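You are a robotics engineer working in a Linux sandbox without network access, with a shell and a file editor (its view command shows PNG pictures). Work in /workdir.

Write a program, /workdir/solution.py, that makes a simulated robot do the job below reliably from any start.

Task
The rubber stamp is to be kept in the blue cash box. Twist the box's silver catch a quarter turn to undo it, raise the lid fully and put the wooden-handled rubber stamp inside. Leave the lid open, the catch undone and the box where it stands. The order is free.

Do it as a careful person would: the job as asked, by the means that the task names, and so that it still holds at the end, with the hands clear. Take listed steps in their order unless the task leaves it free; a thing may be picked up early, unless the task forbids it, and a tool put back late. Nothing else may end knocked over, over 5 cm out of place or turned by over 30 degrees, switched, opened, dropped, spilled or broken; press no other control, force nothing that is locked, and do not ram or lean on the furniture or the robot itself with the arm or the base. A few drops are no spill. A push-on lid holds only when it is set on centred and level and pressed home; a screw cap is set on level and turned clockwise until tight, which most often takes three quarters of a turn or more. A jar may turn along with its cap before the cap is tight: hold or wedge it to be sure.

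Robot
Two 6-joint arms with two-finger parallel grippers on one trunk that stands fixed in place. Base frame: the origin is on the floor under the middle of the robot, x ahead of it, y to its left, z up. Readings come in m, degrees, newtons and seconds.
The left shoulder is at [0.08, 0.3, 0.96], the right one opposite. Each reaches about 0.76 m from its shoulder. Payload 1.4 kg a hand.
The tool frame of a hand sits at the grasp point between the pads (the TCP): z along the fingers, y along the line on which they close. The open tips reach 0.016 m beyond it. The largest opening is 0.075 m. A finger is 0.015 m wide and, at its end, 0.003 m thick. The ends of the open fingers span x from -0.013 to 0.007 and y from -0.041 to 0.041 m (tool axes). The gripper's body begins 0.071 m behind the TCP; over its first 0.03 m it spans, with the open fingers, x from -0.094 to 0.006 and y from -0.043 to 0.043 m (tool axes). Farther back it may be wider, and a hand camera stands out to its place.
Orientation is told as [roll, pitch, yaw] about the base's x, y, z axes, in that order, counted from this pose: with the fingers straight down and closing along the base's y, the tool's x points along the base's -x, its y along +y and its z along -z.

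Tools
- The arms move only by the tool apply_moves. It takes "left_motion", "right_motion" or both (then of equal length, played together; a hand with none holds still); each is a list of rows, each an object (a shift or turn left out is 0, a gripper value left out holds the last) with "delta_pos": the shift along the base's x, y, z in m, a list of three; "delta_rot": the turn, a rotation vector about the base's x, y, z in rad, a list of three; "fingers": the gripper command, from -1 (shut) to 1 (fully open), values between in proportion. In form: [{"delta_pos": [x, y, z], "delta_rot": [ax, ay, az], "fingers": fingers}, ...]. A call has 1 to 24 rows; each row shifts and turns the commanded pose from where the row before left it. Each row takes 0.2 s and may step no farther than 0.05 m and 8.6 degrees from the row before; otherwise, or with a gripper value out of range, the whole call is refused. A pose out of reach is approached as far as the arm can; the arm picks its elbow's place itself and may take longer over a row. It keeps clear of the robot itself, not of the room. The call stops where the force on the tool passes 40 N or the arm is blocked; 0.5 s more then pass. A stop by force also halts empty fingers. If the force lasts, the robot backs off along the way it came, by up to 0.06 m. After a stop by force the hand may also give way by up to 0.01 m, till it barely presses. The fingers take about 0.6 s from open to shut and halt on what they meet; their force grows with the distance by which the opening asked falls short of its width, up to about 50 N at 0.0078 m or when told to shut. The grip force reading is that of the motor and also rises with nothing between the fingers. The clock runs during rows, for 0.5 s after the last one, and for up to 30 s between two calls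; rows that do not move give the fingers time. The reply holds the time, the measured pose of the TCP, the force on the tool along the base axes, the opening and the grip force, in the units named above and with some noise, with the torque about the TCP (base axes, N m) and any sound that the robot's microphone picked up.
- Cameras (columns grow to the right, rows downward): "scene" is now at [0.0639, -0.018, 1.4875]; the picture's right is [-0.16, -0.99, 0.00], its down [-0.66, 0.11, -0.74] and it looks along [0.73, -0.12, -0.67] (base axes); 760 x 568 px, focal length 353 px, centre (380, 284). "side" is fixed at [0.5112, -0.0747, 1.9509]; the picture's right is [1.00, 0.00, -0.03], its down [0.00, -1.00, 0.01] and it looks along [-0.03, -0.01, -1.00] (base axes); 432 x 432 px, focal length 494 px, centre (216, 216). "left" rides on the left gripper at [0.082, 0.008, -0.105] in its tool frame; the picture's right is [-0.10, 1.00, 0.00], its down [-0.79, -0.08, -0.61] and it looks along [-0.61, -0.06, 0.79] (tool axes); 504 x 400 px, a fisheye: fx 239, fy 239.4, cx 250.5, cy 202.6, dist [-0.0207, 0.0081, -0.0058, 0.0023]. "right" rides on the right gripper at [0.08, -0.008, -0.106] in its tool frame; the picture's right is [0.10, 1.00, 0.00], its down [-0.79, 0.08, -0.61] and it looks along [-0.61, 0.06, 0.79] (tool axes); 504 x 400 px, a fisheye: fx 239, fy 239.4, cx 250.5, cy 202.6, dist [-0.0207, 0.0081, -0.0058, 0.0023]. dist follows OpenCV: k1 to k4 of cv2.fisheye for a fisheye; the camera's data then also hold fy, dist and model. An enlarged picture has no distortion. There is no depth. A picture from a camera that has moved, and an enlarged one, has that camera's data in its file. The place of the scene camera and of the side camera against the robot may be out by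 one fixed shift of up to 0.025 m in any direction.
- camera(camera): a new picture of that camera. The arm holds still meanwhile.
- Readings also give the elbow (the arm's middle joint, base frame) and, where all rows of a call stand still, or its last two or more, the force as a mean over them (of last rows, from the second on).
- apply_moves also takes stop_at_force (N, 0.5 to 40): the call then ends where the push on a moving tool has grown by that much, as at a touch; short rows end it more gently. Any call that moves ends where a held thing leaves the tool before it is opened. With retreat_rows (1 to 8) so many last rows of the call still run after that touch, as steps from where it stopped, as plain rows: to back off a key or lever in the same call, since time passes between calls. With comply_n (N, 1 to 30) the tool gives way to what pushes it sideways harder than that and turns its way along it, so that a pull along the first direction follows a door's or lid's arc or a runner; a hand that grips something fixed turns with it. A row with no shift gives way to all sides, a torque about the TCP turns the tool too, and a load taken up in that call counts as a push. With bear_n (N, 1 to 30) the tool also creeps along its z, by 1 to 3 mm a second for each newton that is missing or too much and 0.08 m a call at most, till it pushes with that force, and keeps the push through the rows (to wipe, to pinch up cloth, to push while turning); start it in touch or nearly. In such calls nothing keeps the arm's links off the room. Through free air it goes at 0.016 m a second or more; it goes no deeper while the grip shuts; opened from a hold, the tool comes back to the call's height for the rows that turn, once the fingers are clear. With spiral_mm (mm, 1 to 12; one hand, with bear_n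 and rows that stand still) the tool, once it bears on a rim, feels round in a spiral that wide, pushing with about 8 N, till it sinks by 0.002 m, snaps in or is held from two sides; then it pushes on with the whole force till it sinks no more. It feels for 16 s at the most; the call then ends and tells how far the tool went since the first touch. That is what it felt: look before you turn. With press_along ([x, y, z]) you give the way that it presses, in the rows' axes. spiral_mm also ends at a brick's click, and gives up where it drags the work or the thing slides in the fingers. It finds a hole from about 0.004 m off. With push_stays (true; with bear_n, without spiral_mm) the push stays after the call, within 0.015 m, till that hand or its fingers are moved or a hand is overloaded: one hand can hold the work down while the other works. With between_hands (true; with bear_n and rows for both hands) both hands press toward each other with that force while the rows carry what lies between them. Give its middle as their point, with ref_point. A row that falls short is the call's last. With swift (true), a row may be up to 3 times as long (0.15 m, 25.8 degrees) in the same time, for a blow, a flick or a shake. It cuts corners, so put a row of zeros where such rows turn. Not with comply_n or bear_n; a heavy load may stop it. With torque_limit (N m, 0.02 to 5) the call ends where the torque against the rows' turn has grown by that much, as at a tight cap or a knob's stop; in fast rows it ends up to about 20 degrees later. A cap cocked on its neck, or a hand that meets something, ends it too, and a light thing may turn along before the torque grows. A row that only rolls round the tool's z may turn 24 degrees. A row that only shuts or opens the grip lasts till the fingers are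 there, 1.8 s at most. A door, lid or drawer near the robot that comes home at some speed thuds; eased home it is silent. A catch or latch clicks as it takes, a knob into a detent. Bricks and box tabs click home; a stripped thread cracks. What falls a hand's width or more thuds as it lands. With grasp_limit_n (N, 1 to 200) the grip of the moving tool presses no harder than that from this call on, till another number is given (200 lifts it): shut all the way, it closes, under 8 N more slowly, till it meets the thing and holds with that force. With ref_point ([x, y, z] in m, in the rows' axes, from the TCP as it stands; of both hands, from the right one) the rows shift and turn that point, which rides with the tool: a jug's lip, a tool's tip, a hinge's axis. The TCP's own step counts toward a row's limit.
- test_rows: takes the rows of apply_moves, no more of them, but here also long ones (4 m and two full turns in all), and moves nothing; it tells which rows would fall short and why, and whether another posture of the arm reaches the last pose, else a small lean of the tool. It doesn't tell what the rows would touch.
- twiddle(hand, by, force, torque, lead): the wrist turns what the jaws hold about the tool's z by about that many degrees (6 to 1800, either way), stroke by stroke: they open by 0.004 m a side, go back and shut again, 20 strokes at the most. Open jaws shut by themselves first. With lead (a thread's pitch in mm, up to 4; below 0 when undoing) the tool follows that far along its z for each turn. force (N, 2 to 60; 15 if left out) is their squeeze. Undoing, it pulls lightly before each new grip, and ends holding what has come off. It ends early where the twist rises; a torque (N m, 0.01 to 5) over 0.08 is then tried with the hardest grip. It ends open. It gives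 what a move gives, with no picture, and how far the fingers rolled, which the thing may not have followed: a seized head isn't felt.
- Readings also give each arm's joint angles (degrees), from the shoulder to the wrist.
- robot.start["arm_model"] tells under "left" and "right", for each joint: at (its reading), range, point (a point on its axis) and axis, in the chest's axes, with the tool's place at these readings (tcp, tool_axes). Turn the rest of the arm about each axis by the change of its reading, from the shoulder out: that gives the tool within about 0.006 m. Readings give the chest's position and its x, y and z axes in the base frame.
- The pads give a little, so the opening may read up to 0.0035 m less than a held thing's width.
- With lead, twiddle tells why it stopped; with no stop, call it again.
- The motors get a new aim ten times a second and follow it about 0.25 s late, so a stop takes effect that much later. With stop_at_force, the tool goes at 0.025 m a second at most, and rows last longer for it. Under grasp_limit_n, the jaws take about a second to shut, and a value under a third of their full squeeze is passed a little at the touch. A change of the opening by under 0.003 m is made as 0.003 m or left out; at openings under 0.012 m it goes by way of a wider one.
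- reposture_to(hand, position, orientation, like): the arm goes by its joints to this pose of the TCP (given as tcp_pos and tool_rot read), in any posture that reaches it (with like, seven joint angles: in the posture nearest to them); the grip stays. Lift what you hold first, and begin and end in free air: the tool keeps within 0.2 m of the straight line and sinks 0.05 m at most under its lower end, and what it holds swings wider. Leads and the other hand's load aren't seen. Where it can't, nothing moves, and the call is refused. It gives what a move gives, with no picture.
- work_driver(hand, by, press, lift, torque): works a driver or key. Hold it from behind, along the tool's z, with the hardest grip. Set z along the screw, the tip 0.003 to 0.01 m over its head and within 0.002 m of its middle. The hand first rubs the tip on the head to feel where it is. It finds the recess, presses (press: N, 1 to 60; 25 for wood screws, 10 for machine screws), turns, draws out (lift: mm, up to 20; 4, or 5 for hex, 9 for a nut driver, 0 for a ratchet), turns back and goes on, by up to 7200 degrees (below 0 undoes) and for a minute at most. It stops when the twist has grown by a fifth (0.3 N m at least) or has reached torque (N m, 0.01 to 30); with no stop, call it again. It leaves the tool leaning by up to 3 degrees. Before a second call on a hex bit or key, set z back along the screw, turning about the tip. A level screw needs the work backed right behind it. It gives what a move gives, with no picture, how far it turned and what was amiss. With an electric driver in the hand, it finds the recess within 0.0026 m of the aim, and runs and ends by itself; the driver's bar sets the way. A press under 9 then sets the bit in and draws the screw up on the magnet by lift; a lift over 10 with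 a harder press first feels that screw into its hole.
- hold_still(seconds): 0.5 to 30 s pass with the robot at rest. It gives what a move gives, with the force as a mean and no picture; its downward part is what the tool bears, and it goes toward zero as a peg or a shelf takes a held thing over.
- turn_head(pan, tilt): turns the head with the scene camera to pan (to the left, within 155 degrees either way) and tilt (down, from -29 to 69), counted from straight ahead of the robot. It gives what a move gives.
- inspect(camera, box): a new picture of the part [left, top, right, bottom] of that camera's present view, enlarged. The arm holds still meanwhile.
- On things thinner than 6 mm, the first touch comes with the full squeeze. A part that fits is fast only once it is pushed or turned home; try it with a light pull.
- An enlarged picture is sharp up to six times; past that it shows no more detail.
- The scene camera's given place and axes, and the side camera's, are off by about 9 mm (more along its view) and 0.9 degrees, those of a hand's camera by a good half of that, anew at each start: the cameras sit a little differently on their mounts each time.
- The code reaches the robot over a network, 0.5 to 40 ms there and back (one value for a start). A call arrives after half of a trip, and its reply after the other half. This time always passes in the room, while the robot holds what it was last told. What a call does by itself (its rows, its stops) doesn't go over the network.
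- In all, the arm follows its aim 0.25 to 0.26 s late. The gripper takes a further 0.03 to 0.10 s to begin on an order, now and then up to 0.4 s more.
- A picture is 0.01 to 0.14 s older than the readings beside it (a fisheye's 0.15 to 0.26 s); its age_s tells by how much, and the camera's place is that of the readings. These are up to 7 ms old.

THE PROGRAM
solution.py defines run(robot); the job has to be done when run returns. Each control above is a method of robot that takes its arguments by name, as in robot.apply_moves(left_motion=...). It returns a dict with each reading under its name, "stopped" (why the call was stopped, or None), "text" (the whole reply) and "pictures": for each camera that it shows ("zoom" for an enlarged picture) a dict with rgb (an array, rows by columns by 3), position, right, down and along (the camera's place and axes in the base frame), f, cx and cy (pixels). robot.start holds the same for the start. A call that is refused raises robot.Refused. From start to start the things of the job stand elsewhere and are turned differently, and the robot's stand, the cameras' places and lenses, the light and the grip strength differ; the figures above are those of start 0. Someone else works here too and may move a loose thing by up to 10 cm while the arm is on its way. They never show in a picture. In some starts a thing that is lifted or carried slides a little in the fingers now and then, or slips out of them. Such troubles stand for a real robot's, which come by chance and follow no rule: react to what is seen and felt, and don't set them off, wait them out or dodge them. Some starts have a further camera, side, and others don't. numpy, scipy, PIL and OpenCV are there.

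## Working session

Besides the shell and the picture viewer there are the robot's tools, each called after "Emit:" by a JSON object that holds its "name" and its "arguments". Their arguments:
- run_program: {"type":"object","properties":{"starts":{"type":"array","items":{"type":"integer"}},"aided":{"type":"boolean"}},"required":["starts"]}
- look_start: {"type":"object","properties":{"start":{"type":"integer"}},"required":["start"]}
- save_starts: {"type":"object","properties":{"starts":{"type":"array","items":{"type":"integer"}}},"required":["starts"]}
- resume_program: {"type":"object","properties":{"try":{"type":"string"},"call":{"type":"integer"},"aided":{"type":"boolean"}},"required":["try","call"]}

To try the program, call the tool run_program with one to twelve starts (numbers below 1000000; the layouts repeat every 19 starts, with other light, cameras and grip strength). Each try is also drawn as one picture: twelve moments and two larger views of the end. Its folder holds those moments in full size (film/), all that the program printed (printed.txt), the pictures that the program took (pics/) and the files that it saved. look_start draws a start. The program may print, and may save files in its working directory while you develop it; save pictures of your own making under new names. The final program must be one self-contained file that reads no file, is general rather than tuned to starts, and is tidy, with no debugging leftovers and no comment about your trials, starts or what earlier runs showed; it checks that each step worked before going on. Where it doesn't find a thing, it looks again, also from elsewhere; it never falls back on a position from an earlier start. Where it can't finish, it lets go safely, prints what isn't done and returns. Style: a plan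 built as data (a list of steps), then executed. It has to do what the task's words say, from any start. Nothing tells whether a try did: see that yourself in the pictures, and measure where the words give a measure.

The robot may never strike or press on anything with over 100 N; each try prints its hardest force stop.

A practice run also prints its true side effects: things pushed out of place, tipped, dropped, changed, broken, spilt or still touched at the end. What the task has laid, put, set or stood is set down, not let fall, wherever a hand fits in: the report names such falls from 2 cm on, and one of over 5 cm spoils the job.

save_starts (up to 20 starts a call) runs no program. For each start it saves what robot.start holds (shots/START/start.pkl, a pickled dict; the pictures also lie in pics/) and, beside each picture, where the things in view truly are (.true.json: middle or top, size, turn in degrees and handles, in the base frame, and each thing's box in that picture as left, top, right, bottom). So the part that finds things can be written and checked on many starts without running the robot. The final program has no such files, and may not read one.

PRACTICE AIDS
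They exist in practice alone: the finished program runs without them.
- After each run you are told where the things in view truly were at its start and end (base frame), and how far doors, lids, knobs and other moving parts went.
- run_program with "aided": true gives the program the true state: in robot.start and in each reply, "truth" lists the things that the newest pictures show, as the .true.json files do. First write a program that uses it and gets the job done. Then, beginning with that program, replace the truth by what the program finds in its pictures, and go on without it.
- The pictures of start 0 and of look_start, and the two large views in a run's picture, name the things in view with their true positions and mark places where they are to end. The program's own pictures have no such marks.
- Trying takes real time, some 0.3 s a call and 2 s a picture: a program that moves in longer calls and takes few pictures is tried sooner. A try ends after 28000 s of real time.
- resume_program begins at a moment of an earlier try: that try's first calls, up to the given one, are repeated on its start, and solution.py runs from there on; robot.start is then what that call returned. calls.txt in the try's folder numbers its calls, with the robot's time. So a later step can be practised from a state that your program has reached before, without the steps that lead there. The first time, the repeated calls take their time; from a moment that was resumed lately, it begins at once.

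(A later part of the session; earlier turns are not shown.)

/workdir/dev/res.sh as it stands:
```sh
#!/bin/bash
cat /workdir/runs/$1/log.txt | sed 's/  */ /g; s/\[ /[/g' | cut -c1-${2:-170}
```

Emit:
{"name": "run_program", "arguments": {"starts": [38,46,40,42], "aided": true}}

```text
start 38: the program ran to its end; ended at 314 s after 206 calls; force stops 0; side effects: none; picture: runs/024_start38/film.png
truly, at the start (base frame, m): cash box catch middle [0.503, -0.074, 0.937], turned to 0.0 degrees (shut 0.0, open 90.0); cash box lid middle [0.577, -0.018, 0.976], turned to -0.0 degrees (shut 0.0, open 105.0); rubber stamp middle [0.68, -0.287, 0.939], turned -57.0 degrees; cash box middle [0.578, -0.013, 0.927], turned 40.0 degrees; stock card middle [0.57, 0.34, 0.9], turned -90.0 degrees; top side drawer unit drawer middle [0.712, 0.15, 0.773], slid to 0.0 (shut 0.0, open 0.475); ink pad middle [0.76, 0.25, 0.908], turned 0.0 degrees; coin middle [0.78, -0.24, 0.901], turned 60.0 degrees; coin middle [0.78, -0.2, 0.901], turned 30.0 degrees; coin middle [0.78, -0.16, 0.901], turned 0.0 degrees; microfibre cloth middle [0.701, -0.579, 0.903], its own corners [[0.531, -0.745, 0.903], [0.855, -0.747, 0.904], [0.863, -0.424, 0.903], [0.54, -0.422, 0.905]], 100% lying open; side cupboard door middle [0.515, -0.452, 0.485], turned to 0.0 degrees (shut 0.0, open 108.0); second side drawer unit drawer middle [0.712, 0.15, 0.619], slid to 0.0 (shut 0.0, open 0.475)
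truly, at the end (base frame, m): cash box catch middle [0.502, -0.05, 0.928], turned to 84.2 degrees (shut 0.0, open 90.0); cash box lid middle [0.684, 0.085, 1.038], turned to 105.0 degrees (shut 0.0, open 105.0); rubber stamp middle [0.581, 0.005, 0.943], turned -27.0 degrees; cash box middle [0.581, 0.005, 0.927], turned 39.0 degrees; stock card middle [0.57, 0.34, 0.9], turned -90.0 degrees; microfibre cloth middle [0.701, -0.579, 0.903], its own corners [[0.531, -0.745, 0.903], [0.855, -0.747, 0.904], [0.863, -0.424, 0.903], [0.54, -0.422, 0.905]], 100% lying open
truly, parts that move: cash box catch turns from 0 (shut) to 90 (open) degrees: 0 at the start, 0 to 84.2 on the way, 84.2 at the end; cash box lid turns from 0 (shut) to 105 (open) degrees: -0 at the start, -0 to 105 on the way, 105 at the end; top side drawer unit drawer slides from 0 (shut) to 475 (open) mm: 0 at the start, 0 to 0 on the way, 0 at the end; side cupboard door turns from 0 (shut) to 108 (open) degrees: 0 at the start, 0 to 0 on the way, 0 at the end; second side drawer unit drawer slides from 0 (shut) to 475 (open) mm: 0 at the start, 0 to 0 on the way, 0 at the end; stapler arm turns from 0 (shut) to 9 (open) degrees: -0 at the start, -0 to -0 on the way, -0 at the end

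start 46: the program ran to its end; ended at 436 s after 261 calls; force stops 0; side effects: none; picture: runs/024_start46/film.png
truly, at the start (base frame, m): cash box catch middle [0.568, 0.047, 0.937], turned to 0.0 degrees (shut 0.0, open 90.0); cash box lid middle [0.565, -0.045, 0.976], turned to -0.0 degrees (shut 0.0, open 105.0); rubber stamp middle [0.782, -0.091, 0.939], turned -41.0 degrees; cash box middle [0.568, -0.049, 0.927], turned -89.0 degrees; stock card middle [0.57, 0.34, 0.9], turned -90.0 degrees; top side drawer unit drawer middle [0.712, 0.15, 0.773], slid to 0.0 (shut 0.0, open 0.475); ink pad middle [0.76, 0.25, 0.908], turned 0.0 degrees; coin middle [0.78, -0.24, 0.901], turned 60.0 degrees; coin middle [0.78, -0.2, 0.901], turned 30.0 degrees; coin middle [0.78, -0.16, 0.901], turned 0.0 degrees; microfibre cloth middle [0.701, -0.579, 0.903], its own corners [[0.531, -0.745, 0.903], [0.855, -0.747, 0.904], [0.863, -0.424, 0.903], [0.54, -0.422, 0.905]], 100% lying open; second side drawer unit drawer middle [0.712, 0.15, 0.619], slid to 0.0 (shut 0.0, open 0.475); side cupboard door middle [0.515, -0.452, 0.485], turned to 0.0 degrees (shut 0.0, open 108.0)
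truly, at the end (base frame, m): cash box catch middle [0.578, 0.049, 0.927], turned to 90.0 degrees (shut 0.0, open 90.0); cash box lid middle [0.571, -0.178, 1.038], turned to 105.0 degrees (shut 0.0, open 105.0); rubber stamp middle [0.556, -0.05, 0.943], turned -61.0 degrees; cash box middle [0.572, -0.048, 0.927], turned -89.0 degrees; stock card middle [0.57, 0.34, 0.9], turned -90.0 degrees; microfibre cloth middle [0.701, -0.579, 0.903], its own corners [[0.531, -0.745, 0.903], [0.855, -0.747, 0.904], [0.863, -0.424, 0.903], [0.54, -0.422, 0.905]], 100% lying open
truly, parts that move: cash box catch turns from 0 (shut) to 90 (open) degrees: 0 at the start, 0 to 90 on the way, 90 at the end; cash box lid turns from 0 (shut) to 105 (open) degrees: -0 at the start, -0 to 105 on the way, 105 at the end; top side drawer unit drawer slides from 0 (shut) to 475 (open) mm: 0 at the start, 0 to 0 on the way, 0 at the end; second side drawer unit drawer slides from 0 (shut) to 475 (open) mm: 0 at the start, 0 to 0 on the way, 0 at the end; side cupboard door turns from 0 (shut) to 108 (open) degrees: 0 at the start, 0 to 0 on the way, 0 at the end; stapler arm turns from 0 (shut) to 9 (open) degrees: -0 at the start, -0 to -0 on the way, -0 at the end

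start 40: the program ran to its end; ended at 363 s after 207 calls; force stops 0; side effects: none; picture: runs/024_start40/film.png
truly, at the start (base frame, m): cash box catch middle [0.687, 0.049, 0.937], turned to 0.0 degrees (shut 0.0, open 90.0); cash box lid middle [0.595, 0.063, 0.976], turned to -0.0 degrees (shut 0.0, open 105.0); rubber stamp middle [0.803, -0.102, 0.939], turned -62.0 degrees; cash box middle [0.591, 0.061, 0.927], turned 174.0 degrees; stock card middle [0.57, 0.34, 0.9], turned -90.0 degrees; top side drawer unit drawer middle [0.712, 0.15, 0.773], slid to 0.0 (shut 0.0, open 0.475); ink pad middle [0.76, 0.25, 0.908], turned 0.0 degrees; coin middle [0.78, -0.24, 0.901], turned 60.0 degrees; coin middle [0.78, -0.2, 0.901], turned 30.0 degrees; coin middle [0.78, -0.16, 0.901], turned 0.0 degrees; microfibre cloth middle [0.701, -0.579, 0.903], its own corners [[0.531, -0.745, 0.903], [0.855, -0.747, 0.904], [0.863, -0.424, 0.903], [0.54, -0.422, 0.905]], 100% lying open; second side drawer unit drawer middle [0.712, 0.15, 0.619], slid to 0.0 (shut 0.0, open 0.475); side cupboard door middle [0.515, -0.452, 0.485], turned to 0.0 degrees (shut 0.0, open 108.0)
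truly, at the end (base frame, m): cash box catch middle [0.699, 0.035, 0.927], turned to 90.0 degrees (shut 0.0, open 90.0); cash box lid middle [0.476, 0.079, 1.038], turned to 105.0 degrees (shut 0.0, open 105.0); rubber stamp middle [0.59, -0.001, 0.943], turned -47.0 degrees; cash box middle [0.604, 0.056, 0.927], turned 171.0 degrees; stock card middle [0.57, 0.34, 0.9], turned -90.0 degrees
truly, parts that move: cash box catch turns from 0 (shut) to 90 (open) degrees: 0 at the start, 0 to 90 on the way, 90 at the end; cash box lid turns from 0 (shut) to 105 (open) degrees: -0 at the start, -0 to 105 on the way, 105 at the end; top side drawer unit drawer slides from 0 (shut) to 475 (open) mm: 0 at the start, 0 to 0 on the way, 0 at the end; second side drawer unit drawer slides from 0 (shut) to 475 (open) mm: 0 at the start, 0 to 0 on the way, 0 at the end; side cupboard door turns from 0 (shut) to 108 (open) degrees: 0 at the start, 0 to 0 on the way, 0 at the end; stapler arm turns from 0 (shut) to 9 (open) degrees: -0 at the start, -0 to -0 on the way, -0 at the end

start 42: the program ran to its end; ended at 418 s after 239 calls; force stops 0; side effects: none; picture: runs/024_start42/film.png
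truly, at the start (base frame, m): cash box catch middle [0.769, 0.175, 0.937], turned to 0.0 degrees (shut 0.0, open 90.0); cash box lid middle [0.706, 0.107, 0.976], turned to -0.0 degrees (shut 0.0, open 105.0); rubber stamp middle [0.591, -0.117, 0.939], turned -76.0 degrees; cash box middle [0.706, 0.102, 0.927], turned -129.0 degrees; stock card middle [0.57, 0.44, 0.9], turned -90.0 degrees; top side drawer unit drawer middle [0.712, 0.25, 0.773], slid to 0.0 (shut 0.0, open 0.475); microfibre cloth middle [0.701, -0.479, 0.903], its own corners [[0.531, -0.645, 0.903], [0.855, -0.647, 0.904], [0.863, -0.324, 0.903], [0.54, -0.322, 0.905]], 100% lying open; ink pad middle [0.76, 0.35, 0.908], turned 0.0 degrees; coin middle [0.78, -0.14, 0.901], turned 60.0 degrees; side cupboard door middle [0.515, -0.352, 0.485], turned to 0.0 degrees (shut 0.0, open 108.0); second side drawer unit drawer middle [0.712, 0.25, 0.619], slid to 0.0 (shut 0.0, open 0.475); coin middle [0.78, -0.1, 0.901], turned 30.0 degrees
truly, at the end (base frame, m): cash box catch middle [0.763, 0.179, 0.927], turned to 90.0 degrees (shut 0.0, open 90.0); cash box lid middle [0.626, -0.002, 1.038], turned to 105.0 degrees (shut 0.0, open 105.0); rubber stamp middle [0.644, 0.112, 0.943], turned -57.0 degrees; cash box middle [0.703, 0.104, 0.927], turned -125.0 degrees; stock card middle [0.57, 0.44, 0.9], turned -90.0 degrees; microfibre cloth middle [0.701, -0.479, 0.903], its own corners [[0.531, -0.645, 0.903], [0.855, -0.647, 0.904], [0.863, -0.324, 0.903], [0.54, -0.322, 0.905]], 100% lying open; ink pad middle [0.733, 0.374, 0.908], turned -4.0 degrees
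truly, parts that move: cash box catch turns from 0 (shut) to 90 (open) degrees: 0 at the start, 0 to 90 on the way, 90 at the end; cash box lid turns from 0 (shut) to 105 (open) degrees: -0 at the start, -0 to 105 on the way, 105 at the end; top side drawer unit drawer slides from 0 (shut) to 475 (open) mm: 0 at the start, 0 to 0 on the way, 0 at the end; side cupboard door turns from 0 (shut) to 108 (open) degrees: 0 at the start, 0 to 0 on the way, 0 at the end; second side drawer unit drawer slides from 0 (shut) to 475 (open) mm: 0 at the start, 0 to 0 on the way, 0 at the end; stapler arm turns from 0 (shut) to 9 (open) degrees: -0 at the start, -0 to -0 on the way, -0 at the end
```

```bash
cd /workdir; ./dev/res.sh 024_start38 125 | grep -v "see_box . True" | cut -c1-120 | sed -n '7,62p'
```

```text
#26 find_stamp [677.7 -286.7 963.0] up 1.0 
 #26 nearest_place -0 [0.0 0.0] 
#26 clear_the_way T[c0 l-0 box [0.578, -0.013] 40 st [0.68, -0.287, 0.939] t0] 18s
 #31 see_catch 0.0 T[c0 l-0 box [0.578, -0.013] 40 st [0.68, -0.287, 0.939] t0] 
 #42 press [-110.0 -2.0 42.0] off [-0.2 1.5 -0.4] c-0 l-0 [0.578, -0.013]
 #43 press [-110.0 -2.0 42.0] off [-0.4 0.6 -2.1] c-0 l-0 [0.578, -0.013]
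 #44 press [-110.0 1.0 42.0] off [0.7 0.8 -1.7] c0 l-0 [0.578, -0.013]
 #45 press [-110.0 5.0 42.0] off [1.2 2.8 -1.4] c22 l-0 [0.578, -0.013]
 #46 press [-110.0 9.0 42.0] off [0.4 9.9 -8.8] c84 l-0 [0.578, -0.013]
 #47 press [-110.0 12.5 31.5] off [0.4 1.6 0.6] c84 l-0 [0.578, -0.013]
 #52 see_catch 85.0 T[c84 l-0 box [0.578, -0.013] 40 st [0.68, -0.287, 0.939] t0] 
#52 undo_catch T[c84 l-0 box [0.578, -0.013] 40 st [0.68, -0.287, 0.939] t0] 43s
 #71 grip 10.9
 #72 press [-80.2 -59.4 123.3] off [-4.3 0.6 -15.7] c84 l14 [0.578, -0.013]
 #73 press [-38.0 -59.4 185.4] off [-12.3 1.6 -15.6] c84 l36 [0.578, -0.012]
 #74 TEXT heard: thud
 #74 STOPPED stopped in row 15 (left hand): the held thing left the tool; the comma
 #74 follow_lid ! stopped in row 15 (left hand): the held thing left the tool; the commanded pose is now the measured on
 #79 spot_box True [622.0 17.7] 37.6 lid 0 
 #79 nearest_place -27 [44.2 31.7] 10s
 #98 both [32.1 112.8 31.3] [-73.9 -143.0 34.0] [0.612, 0.03] 39.0
 #99 both [34.2 111.7 30.4] [-66.3 -140.3 39.9] [0.613, 0.03] 28.0
 #100 both [40.2 111.2 31.3] [-61.0 -140.7 41.1] [0.613, 0.032] 15.0
 #101 both [46.3 115.8 31.4] [-60.5 -146.8 37.6] [0.613, 0.032] 15.0
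 #102 both [44.7 143.1 28.1] [-67.5 -171.2 28.8] [0.613, 0.032] 15.0
 #105 spot_box True [621.1 14.5] 13.5 lid 0 
 #105 swivel T[c84 l-0 box [0.613, 0.032] 15 st [0.68, -0.287, 0.939] t0] 52s
 #122 grip 55.1
 #123 press [-75.0 -68.0 134.8] off [-6.6 -2.5 -18.6] c84 l16 [0.615, 0.033]
 #124 press [-18.6 -68.0 201.5] off [-2.4 -2.9 -1.3] c84 l50 [0.615, 0.033]
 #125 press [50.1 -68.0 231.8] off [-0.1 -3.0 2.3] c84 l75 [0.615, 0.033]
 #127 press [125.2 -68.0 231.5] off [1.7 -1.7 7.6] c84 l98 [0.615, 0.033]
 #127 follow_lid T[c84 l98 box [0.615, 0.033] 16 st [0.68, -0.287, 0.939] t0] 17s
 #131 spot_box True [623.6 14.7] 14.1 lid 105 
#131 raise_lid T[c84 l105 box [0.615, 0.033] 16 st [0.68, -0.287, 0.939] t0] 106s
 #148 both [-55.9 114.7 32.9] [-33.8 -146.7 29.7] [0.615, 0.033] 16.0
 #149 both [-81.2 113.5 30.6] [-38.7 -143.2 30.3] [0.601, 0.017] 27.0
 #150 both [-84.0 115.2 34.9] [-43.3 -141.7 31.8] [0.581, 0.005] 39.0
 #151 both [-81.5 118.4 32.2] [-44.8 -147.2 32.7] [0.581, 0.005] 39.0
 #152 both [-81.6 146.2 33.6] [-43.1 -173.4 34.4] [0.581, 0.005] 39.0
 #155 spot_box True [588.8 -12.8] 37.6 lid 105 
#155 swivel T[c84 l105 box [0.581, 0.005] 39 st [0.68, -0.287, 0.939] t0] 40s
 #163 see_stamp 0.62 [663.8 -312.1 963.1] err [-2.8 0.8 -1.1 3.9 2.2 -2.8] 
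 #163 pick_stamp ! the stamp is not where it was seen
 #165 spot_box True [588.8 -12.7] 37.7 lid 105 
 #173 see_stamp 0.62 [670.2 -314.4 963.0] err [-2.9 0.8 -1.7 4.2 2.3 -2.9] 
 #176 creep off [1.8 -1.3 2.6] q3 65
 #178 see_stamp 0.63 [676.0 -312.4 963.0] err [-2.9 0.8 -1.7 4.2 2.3 -2.9] 
 #180 creep off [1.0 -1.1 -5.1] q3 60
 #185 creep off [-2.4 1.6 -3.7] q3 59
 #186 grip 30.3
 #189 check_grip 0.75 knob [0.2 -0.1 9.0] up 1.00 op 30.3 
 #189 pick_stamp right score 14.0 lean [40.0 0.0] op 30.3 T[c84 l105 box [0.581, 0.005] 39 st [0.649, -0.289, 0.976] t0]
 #195 check_grip 0.83 knob [-2.4 1.5 7.6] up 1.00 op 30.3 
 #198 creep off [-0.0 -0.6 -4.1] q3 64
 #204 see_stamp 0.74 [593.7 -8.9 965.7] err [-3.0 1.1 -1.8 4.1 2.6 -3.1] 
```

```bash
cd /workdir; ./dev/res.sh 024_start42 125 | grep -E "False|!|creep|swivel|see_catch|STOP|TEXT|measure|nearest|raise_lid" | cut -c1-110
```

```text
#23 measure_box [712.5 84.6] -130.4 
 #25 nearest_place 20 [-12.3 -21.0] 48s
 #25 nearest_place 20 [-12.3 -21.0] 32s
 #44 STOPPED stopped in row 22 (right hand): the arm was blocked (hand on something
 #46 swivel ! stopped in row 22 (right hand): the arm was blocked (hand on something outside); the commanded p
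 #51 nearest_place 60 [0.0 0.0] 70s
 #58 see_box l False 0.26 tip [-122.6 -96.3 46.4] moved [-0.0 0.0 -0.1]
 #65 see_box r False 0.60 tip [121.9 -47.8 38.8] moved [-0.1 -0.0 0.1]
 #70 STOPPED stopped in row 23 (right hand): the arm was blocked (hand on something
 #72 swivel ! stopped in row 23 (right hand): the arm was blocked (hand on something outside); the commanded p
 #82 see_catch 5.0 T[c0 l-0 box [0.695, 0.084] -116 st [0.591, -0.117, 0.939] t0] 9s
 #89 creep off [1.7 2.5 8.4] q3 40
 #91 see_box l False 0.00 tip [-112.7 16.1 99.9] moved [-0.0 -0.0 0.1]
 #95 creep off [1.7 2.0 13.4] q3 41
 #97 STOPPED stopped in row 2 (left hand): the arm was blocked (hand on something o
#98 undo_catch ! stopped in row 2 (left hand): the arm was blocked (hand on something outside); the commanded 
 #107 see_catch 90.0 T[c90 l-0 box [0.695, 0.083] -116 st [0.591, -0.117, 0.939] t0] 
 #132 swivel T[c90 l-0 box [0.709, 0.109] -127 st [0.591, -0.117, 0.939] t0] 51s
 #155 TEXT left hand out of reach, approached as far as the arm can: row 1 (row 1: the arm can't take that pos
#158 raise_lid T[c90 l105 box [0.703, 0.104] -125 st [0.591, -0.117, 0.939] t0] 107s
 #158 nearest_place 5 [-2.2 -5.0] 
 #170 creep off [-0.1 -0.1 -5.6] q3 86
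 #178 creep off [-0.5 -0.8 -4.0] q3 90
 #195 TEXT left hand out of reach, approached as far as the arm can: row 2 (row 2: the arm can't take that pos
 #195 pick_stamp ! a pose was out of reach
```

View /workdir/runs/024_start42/film.png

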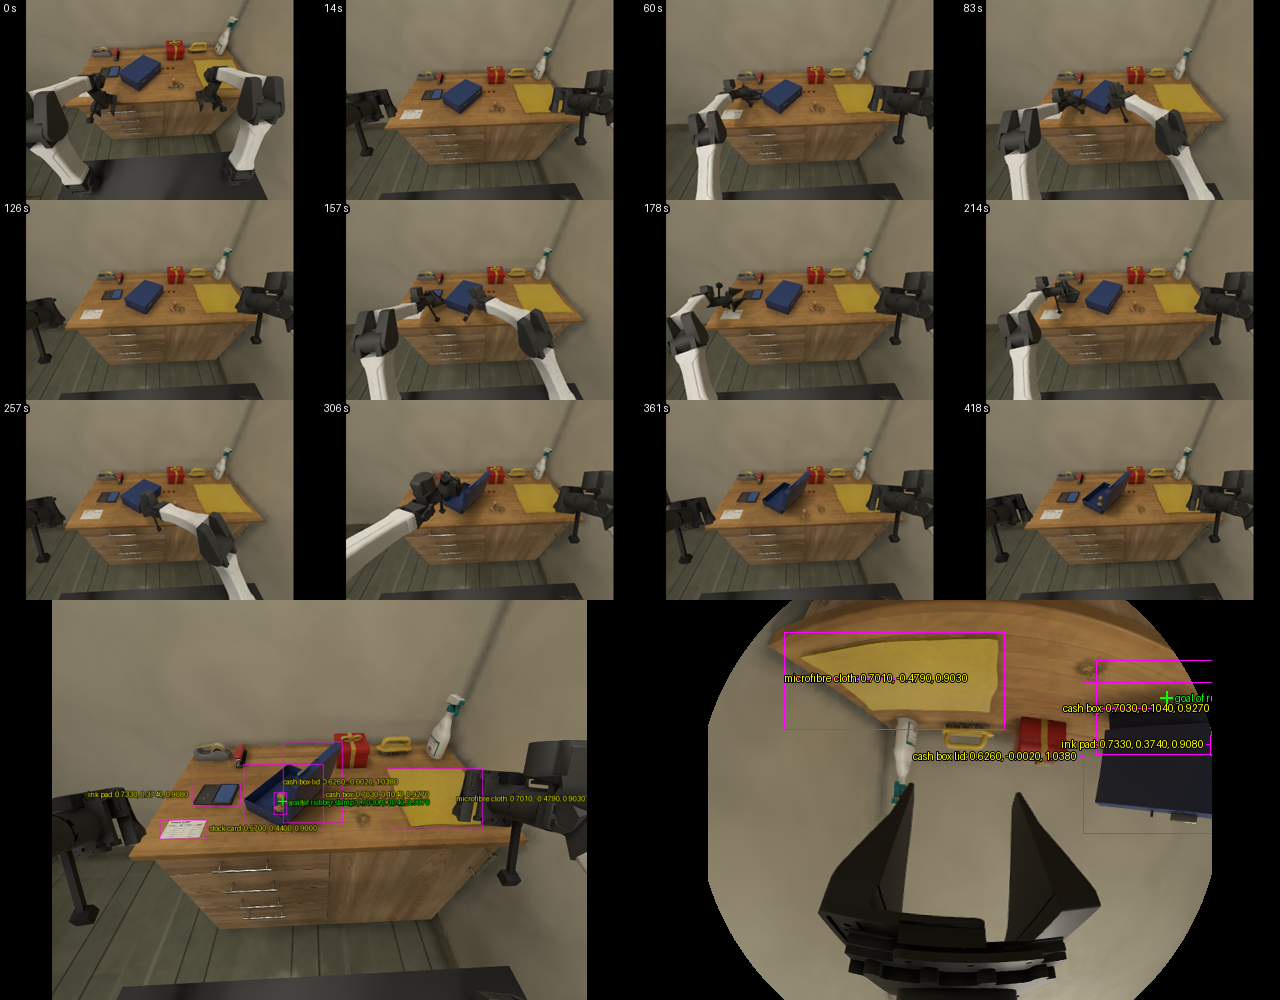

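```bash
cd /workdir; wc -l src/*.py; cat src/a_kin.py src/b_shapes.py
```

```text
  148 src/a_kin.py
  134 src/b_shapes.py
  345 src/c_view.py
  203 src/d_arm.py
  313 src/e_plan.py
  663 src/f_job.py
   45 src/g_run.py
 1851 total
import itertools
from collections import namedtuple

import cv2
import numpy as np
from scipy.ndimage import gaussian_filter1d, map_coordinates
from scipy.optimize import least_squares
from scipy.spatial.transform import Rotation

MM = 1e-3
X, Y, Z = np.eye(3)


class Trouble(Exception):
    """A step did not work out; the message says why."""


# ---------------------------------------------------------------- poses

def rot(axis, degrees):
    K, angle = np.cross(np.eye(3), axis), np.radians(degrees)[..., None, None]
    return np.eye(3) + np.sin(angle) * K + (1 - np.cos(angle)) * (K @ K)


def pose(R=np.eye(3), p=np.zeros(3)):
    p = np.asarray(p, float)
    T = np.zeros(np.broadcast_shapes(R.shape[:-2], p.shape[:-1]) + (4, 4))
    T[..., :3, :3], T[..., :3, 3], T[..., 3, 3] = R, p, 1
    return T


def inv(T):
    return np.linalg.inv(T)


def apply(T, points):
    """Points carried by one pose, or by each of a stack of poses."""
    points = np.asarray(points, float)
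    moved = points @ np.swapaxes(T[..., :3, :3], -1, -2)
    return moved + (T[..., :3, 3] if points.ndim == 1 else T[..., None, :3, 3])


def stand(x, y, yaw, z=0):
    return pose(rot(Z, yaw), np.stack(np.broadcast_arrays(x, y, z), -1))


def yaw_of(T):
    return np.degrees(np.arctan2(T[1, 0], T[0, 0]))


def turn_about(point, R):
    return pose(R, point - R @ point)


def twist(x, about):
    """The small motion x (shift, rotation vector) about a point."""
    return pose(p=x[:3]) @ turn_about(about, Rotation.from_rotvec(x[3:]).as_matrix())


def difference(A, B):
    """Shift and rotation vector that lead from pose B to pose A."""
    return np.r_[A[:3, 3] - B[:3, 3], Rotation.from_matrix(A[:3, :3] @ B[:3, :3].T).as_rotvec()]


def unit(v):
    return v / np.linalg.norm(v, axis=-1, keepdims=True)


def dot(a, b):
    return np.sum(a * b, -1)


def ramp(a, low, high):
    return np.clip((a - low) / (high - low), 0, 1)


def search(score, middle, span, first=400, size=60, rounds=7):
    """The best row of parameters within middle +- span and its score, by random trials that close in."""
    random, middle, span = np.random.default_rng(0), np.asarray(middle, float), np.asarray(span, float)
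    trials = np.vstack([middle, middle + span * random.uniform(-1, 1, (first, len(span)))])
    for k in range(rounds):
        best = trials[np.argsort(-score(trials))[:size // 8]]
        trials = np.resize(best, (size, len(span))) + random.normal(size=(size, len(span))) * span * 0.2 * 0.7 ** k
        trials = np.vstack([best, np.clip(trials, middle - span, middle + span)])
    scores = score(trials)
    return trials[np.argmax(scores)], scores.max()


# ---------------------------------------------------------------- the arms

SHOULDER = {'left': np.array([0.06, 0.3, 0.96]), 'right': np.array([0.06, -0.3, 0.96])}
UPPER_ARM, FOREARM, WRIST, PALM = 0.264, np.array([0.245, 0, 0.06]), 0.074, np.array([0.044, 0, 0.1663])
Q_LOW, Q_HIGH = np.array([-148, -88, 18, -88, -88, -118.]), np.array([148, 118, 175, 88, 88, 118.])
LEAST_BEND = 4.24


def chain(hand, q):
    """Tool pose, the joints' places and the wrist link's axes at joint angles q (degrees)."""
    q = np.asarray(q, float)
    R = rot(Z, q[..., 0])
    joints = [SHOULDER[hand] + R @ (0.02 * X)]
    for angle, link in ((q[..., 1], UPPER_ARM * Z), (q[..., 2] - 90, FOREARM), (q[..., 3], WRIST * X)):
        R = R @ rot(Y, angle)
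        joints.append(joints[-1] + R @ link)
    tool = R @ rot(Z, q[..., 4]) @ rot(X, q[..., 5]) @ rot(Y, 90)
    return pose(tool, joints[-1] + tool @ PALM), joints, R


def fk(hand, q):
    return chain(hand, q)[0]


def ik(hand, T):
    """Joint angles for tool poses; past the arm's reach the elbow angle falls below its limit."""
    x, y, z = T[..., :3, 0], T[..., :3, 1], T[..., :3, 2]
    w = T[..., :3, 3] - T[..., :3, :3] @ PALM - SHOULDER[hand]
    swing = np.arctan2(w[..., 1], w[..., 0])
    c, s = np.cos(swing), np.sin(swing)
    pitch = np.arctan2(-z[..., 2], c * z[..., 0] + s * z[..., 1])
    out = np.hypot(w[..., 0], w[..., 1]) - 0.02 - WRIST * np.cos(pitch)
    height = w[..., 2] + WRIST * np.sin(pitch)
    span, fore = np.hypot(out, height), np.linalg.norm(FOREARM)
    longest = np.sqrt(UPPER_ARM ** 2 + fore ** 2 + 2 * UPPER_ARM * fore * np.cos(np.radians(LEAST_BEND)))
    bend = np.arccos(np.clip((np.minimum(span, longest) ** 2 - UPPER_ARM ** 2 - fore ** 2) / (2 * UPPER_ARM * fore), -1, 1))
    lean = np.arctan2(out, height) - np.arctan2(fore * np.sin(bend), UPPER_ARM + fore * np.cos(bend))
    elbow = bend + np.arctan2(FOREARM[2], FOREARM[0])
    up = np.stack([c * np.sin(pitch), s * np.sin(pitch), np.cos(pitch)], -1)
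    q = np.degrees(np.stack([swing, lean, elbow, pitch - lean - elbow + np.pi / 2,
                             np.arcsin(np.clip(c * z[..., 1] - s * z[..., 0], -1, 1)),
                             np.arctan2(np.sum(y * up, -1), -np.sum(x * up, -1))], -1))
    q = (q + 180) % 360 - 180
    q[..., 2] -= np.maximum(span - longest, 0) / MM
    return q


def nearest_angles(hand, T):
    """The joint angles within their limits that come closest to tool poses."""
    return np.clip(ik(hand, T), Q_LOW, Q_HIGH)


def jacobian(hand, q):
    """The tool's shift and turn for each degree of each joint."""
    return np.stack([difference(moved, fk(hand, q)) / 0.01 for moved in fk(hand, q + 0.01 * np.eye(6))], 1)


def joint_room(q):
    """Degrees to the nearest joint limit."""
    return np.minimum(q - Q_LOW, Q_HIGH - q).min(-1)

# ---------------------------------------------------------------- shapes

def block(*bounds):
    """An upright cuboid as its low and high corner, from x, y and z bounds in mm."""
    return np.reshape(bounds, (3, 2)).T * MM


def distance(points, cuboid):
    """Signed distance from points to a cuboid."""
    x, y, z = (np.abs(points[..., k] - middle) - half
               for k, (middle, half) in enumerate(zip(cuboid.mean(0), np.ptp(cuboid, axis=0) / 2)))
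    outside = np.sqrt(np.maximum(x, 0) ** 2 + np.maximum(y, 0) ** 2 + np.maximum(z, 0) ** 2)
    return outside + np.minimum(np.maximum(np.maximum(x, y), z), 0)


def corners(cuboid):
    return np.array(list(itertools.product(*cuboid.T)))


def surface(cuboid, step):
    axes = [np.linspace(a, b, int((b - a) / step) + 2) for a, b in cuboid.T]
    grid = np.stack(np.meshgrid(*axes, indexing='ij'), -1).reshape(-1, 3)
    return grid[((grid == cuboid[0]) | (grid == cuboid[1])).any(1)]


# The box's frame lies under its middle; the catch is on its -x face and the hinge on its +x face.
TABLE_Z, FLOOR_OF_TRAY = 0.9, 0.003
SHUT_BOX, TRAY, LID = block(-85, 85, -125, 125, 0, 80), block(-85, 85, -125, 125, 0, 55), block(-85, 85, -125, 125, 55, 80)
TAB, PIN = block(-100, -85, -95, -41, 59, 65), block(-97, -85, -2.5, 2.5, 58, 63)
WING, WING_SWEEP = block(-112, -93, -2.5, 2.5, 16, 42), block(-112, -85, -13, 13, 16, 42)
HOOK, HOOK_NOSE = block(-92.5, -89.5, 7, 13, 38, 70), block(-92.5, -89.5, -5, 13, 64.5, 70)
HOOK_SWEEP = block(-92.5, -85, -8, 43, 16, 72)
HINGE_BARS = [block(85, 90, -93, -50, 52, 58), block(85, 90, 50, 93, 52, 58)]
HINGE, CATCH_PIVOT = np.array([87, 0, 55]) * MM, np.array([-91, 0, 29]) * MM
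LID_OPEN, CATCH_UNDONE = 105, 90


def lid_pose(angle):
    return turn_about(HINGE, rot(Y, angle))


def catch_pose(angle):
    return turn_about(CATCH_PIVOT, rot(-X, angle))


def box_parts(box, lid):
    return [(box, TRAY), (box, WING_SWEEP), (box @ lid_pose(lid), LID), (box @ lid_pose(lid), TAB)]


def hollow_box(box, lid=LID_OPEN):
    walls = [block(-85, -81, -125, 125, 0, 55), block(81, 85, -125, 125, 0, 55),
             block(-85, 85, -125, -121, 0, 55), block(-85, 85, 121, 125, 0, 55)]
    return [(box, wall) for wall in walls] + box_parts(box, lid)[1:]


# The stamp's frame lies under its block. It rests upright, on a long side or on an end.
STAMP_BLOCK, STAMP_NECK, STAMP_HANDLE = block(-31, 31, -16, 16, 0, 19), block(-6, 6, -6, 6, 19, 44), block(-15, 15, -15, 15, 19, 78)
KNOB, KNOB_RADIUS = 0.063 * Z, 0.015
STAMP_POINTS = np.vstack([surface(STAMP_BLOCK, 0.016), KNOB + KNOB_RADIUS * np.vstack([np.eye(3), -np.eye(3)])])
RESTS = [pose(), pose(rot(X, 91), [0, 0.03, 0.016]), pose(rot(Y, 110), [-0.02, 0, 0.0355])]

FULL_OPENING, TIP_Z = 0.075, 0.016


def finger_outline():
    """Points on the finger that lies on the +y side of the shut gripper, closer together towards its tip."""
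    points = []
    for z in (16, 14, 12, 9, 6, 2, -3, -8, -14, -21, -28, -36, -45, -54, -64):
        back = np.interp(-z, [-16, 0, 14, 34, 46, 53], [-7, -20, -34, -55, -75, -97])
        front, thick = np.interp(-z, [-16, 64], [6, 8]), np.interp(-z, [-16, 0, 10, 52], [3, 5, 7.5, 22])
        points += itertools.product(np.linspace(back, front, 6 if z > -5 else 8), (0, thick), [z])
    return np.array(points) * MM


FINGER = finger_outline()
GRIPPER_BODY = surface(block(-100, 8, -43, 43, -90, -64), 0.018)
HAND_BALLS = np.array([(84, 0, -109, 24), (50, 0, -107, 11), (25, 0, -107, 11), (-85, 0, -98, 18),
                       (-44, 0, -105, 33), (-44, 0, -135, 33), (-44, 0, -166, 36)]) * MM


def finger_points(opening):
    one = FINGER + opening / 2 * Y
    return np.vstack([one, one * [1, -1, 1]])


def arm_balls(hand, q, opening, stride=1):
    """Centres and radii of balls that fill the arm and the hand."""
    tool, (_, elbow, wrist, knuckle), axes = chain(hand, q)
    points = np.vstack([finger_points(opening), GRIPPER_BODY])[::stride]
    links = [elbow + t * (wrist - elbow) for t in np.linspace(0, 1, 7)]
    links += [(wrist + knuckle) / 2, knuckle + 0.03 * axes[..., 2], knuckle + 0.065 * axes[..., 2]]
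    centres = np.concatenate([apply(tool, np.vstack([points, HAND_BALLS[:, :3]])), np.stack(links, -2)], -2)
    return centres, np.r_[np.zeros(len(points)), HAND_BALLS[:, 3], 0.06, 0.06, np.full(8, 0.042)]


# Bounds that enclose the robot's trunk and neck, the sideboard and the things along its back;
# for the room, also the flat things on the sideboard's left half and the side wall.
TABLE = [(pose(), block(*bounds)) for bounds in ((-300, 175, -410, 410, 0, 865), (-100, 100, -80, 80, 0, 1600),
                                                 (400, 1100, -1000, 1000, 0, 900), (875, 1100, -1000, 1000, 0, 1200))]
ROOM = TABLE + [(pose(), block(640, 900, 70, 520, 0, 917)), (pose(), block(-500, 1100, -1000, -610, 0, 2000))]


def arm_bounds(hand, q):
    """Cuboids that enclose an arm and its hand."""
    tool, joints, _ = chain(hand, q)
    plane = pose(rot(Z, q[0]), SHOULDER[hand])
    joints = apply(inv(plane), joints)
    return [(tool, block(-100, 110, -60, 60, -240, 16)), (plane, np.array([joints.min(0) - 0.06, joints.max(0) + 0.06]))]


def nearest(points, obstacles, radii=0):
    """The least distance (mm) from each set of points to the obstacles, each a pose and a cuboid."""
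    points, least = points.astype(np.float32), np.inf
    for frame, cuboid in obstacles:
        local = apply(inv(frame).astype(np.float32), points)
        least = np.minimum(least, (distance(local, cuboid.astype(np.float32)) - np.float32(radii)).min(-1))
    return least / MM


def in_sight(eyes, points, obstacles):
    """For each eye and each point, whether the line between them misses the obstacles."""
    clear = np.ones((len(eyes), len(points)), bool)
    for frame, cuboid in obstacles:
        start, end = apply(inv(frame), eyes)[:, None], apply(inv(frame), points)
        crossings = (cuboid[:, None, None] - start) / (end - start + 1e-12)
        enter, leave = crossings.min(0).max(-1), crossings.max(0).min(-1)
        clear &= (enter > leave) | (enter > 0.995) | (leave < 0)
    return clear


def clearance(hand, q, opening, obstacles, stride=1):
    centres, radii = arm_balls(hand, q, opening, stride)
    return nearest(centres, obstacles, radii)
```

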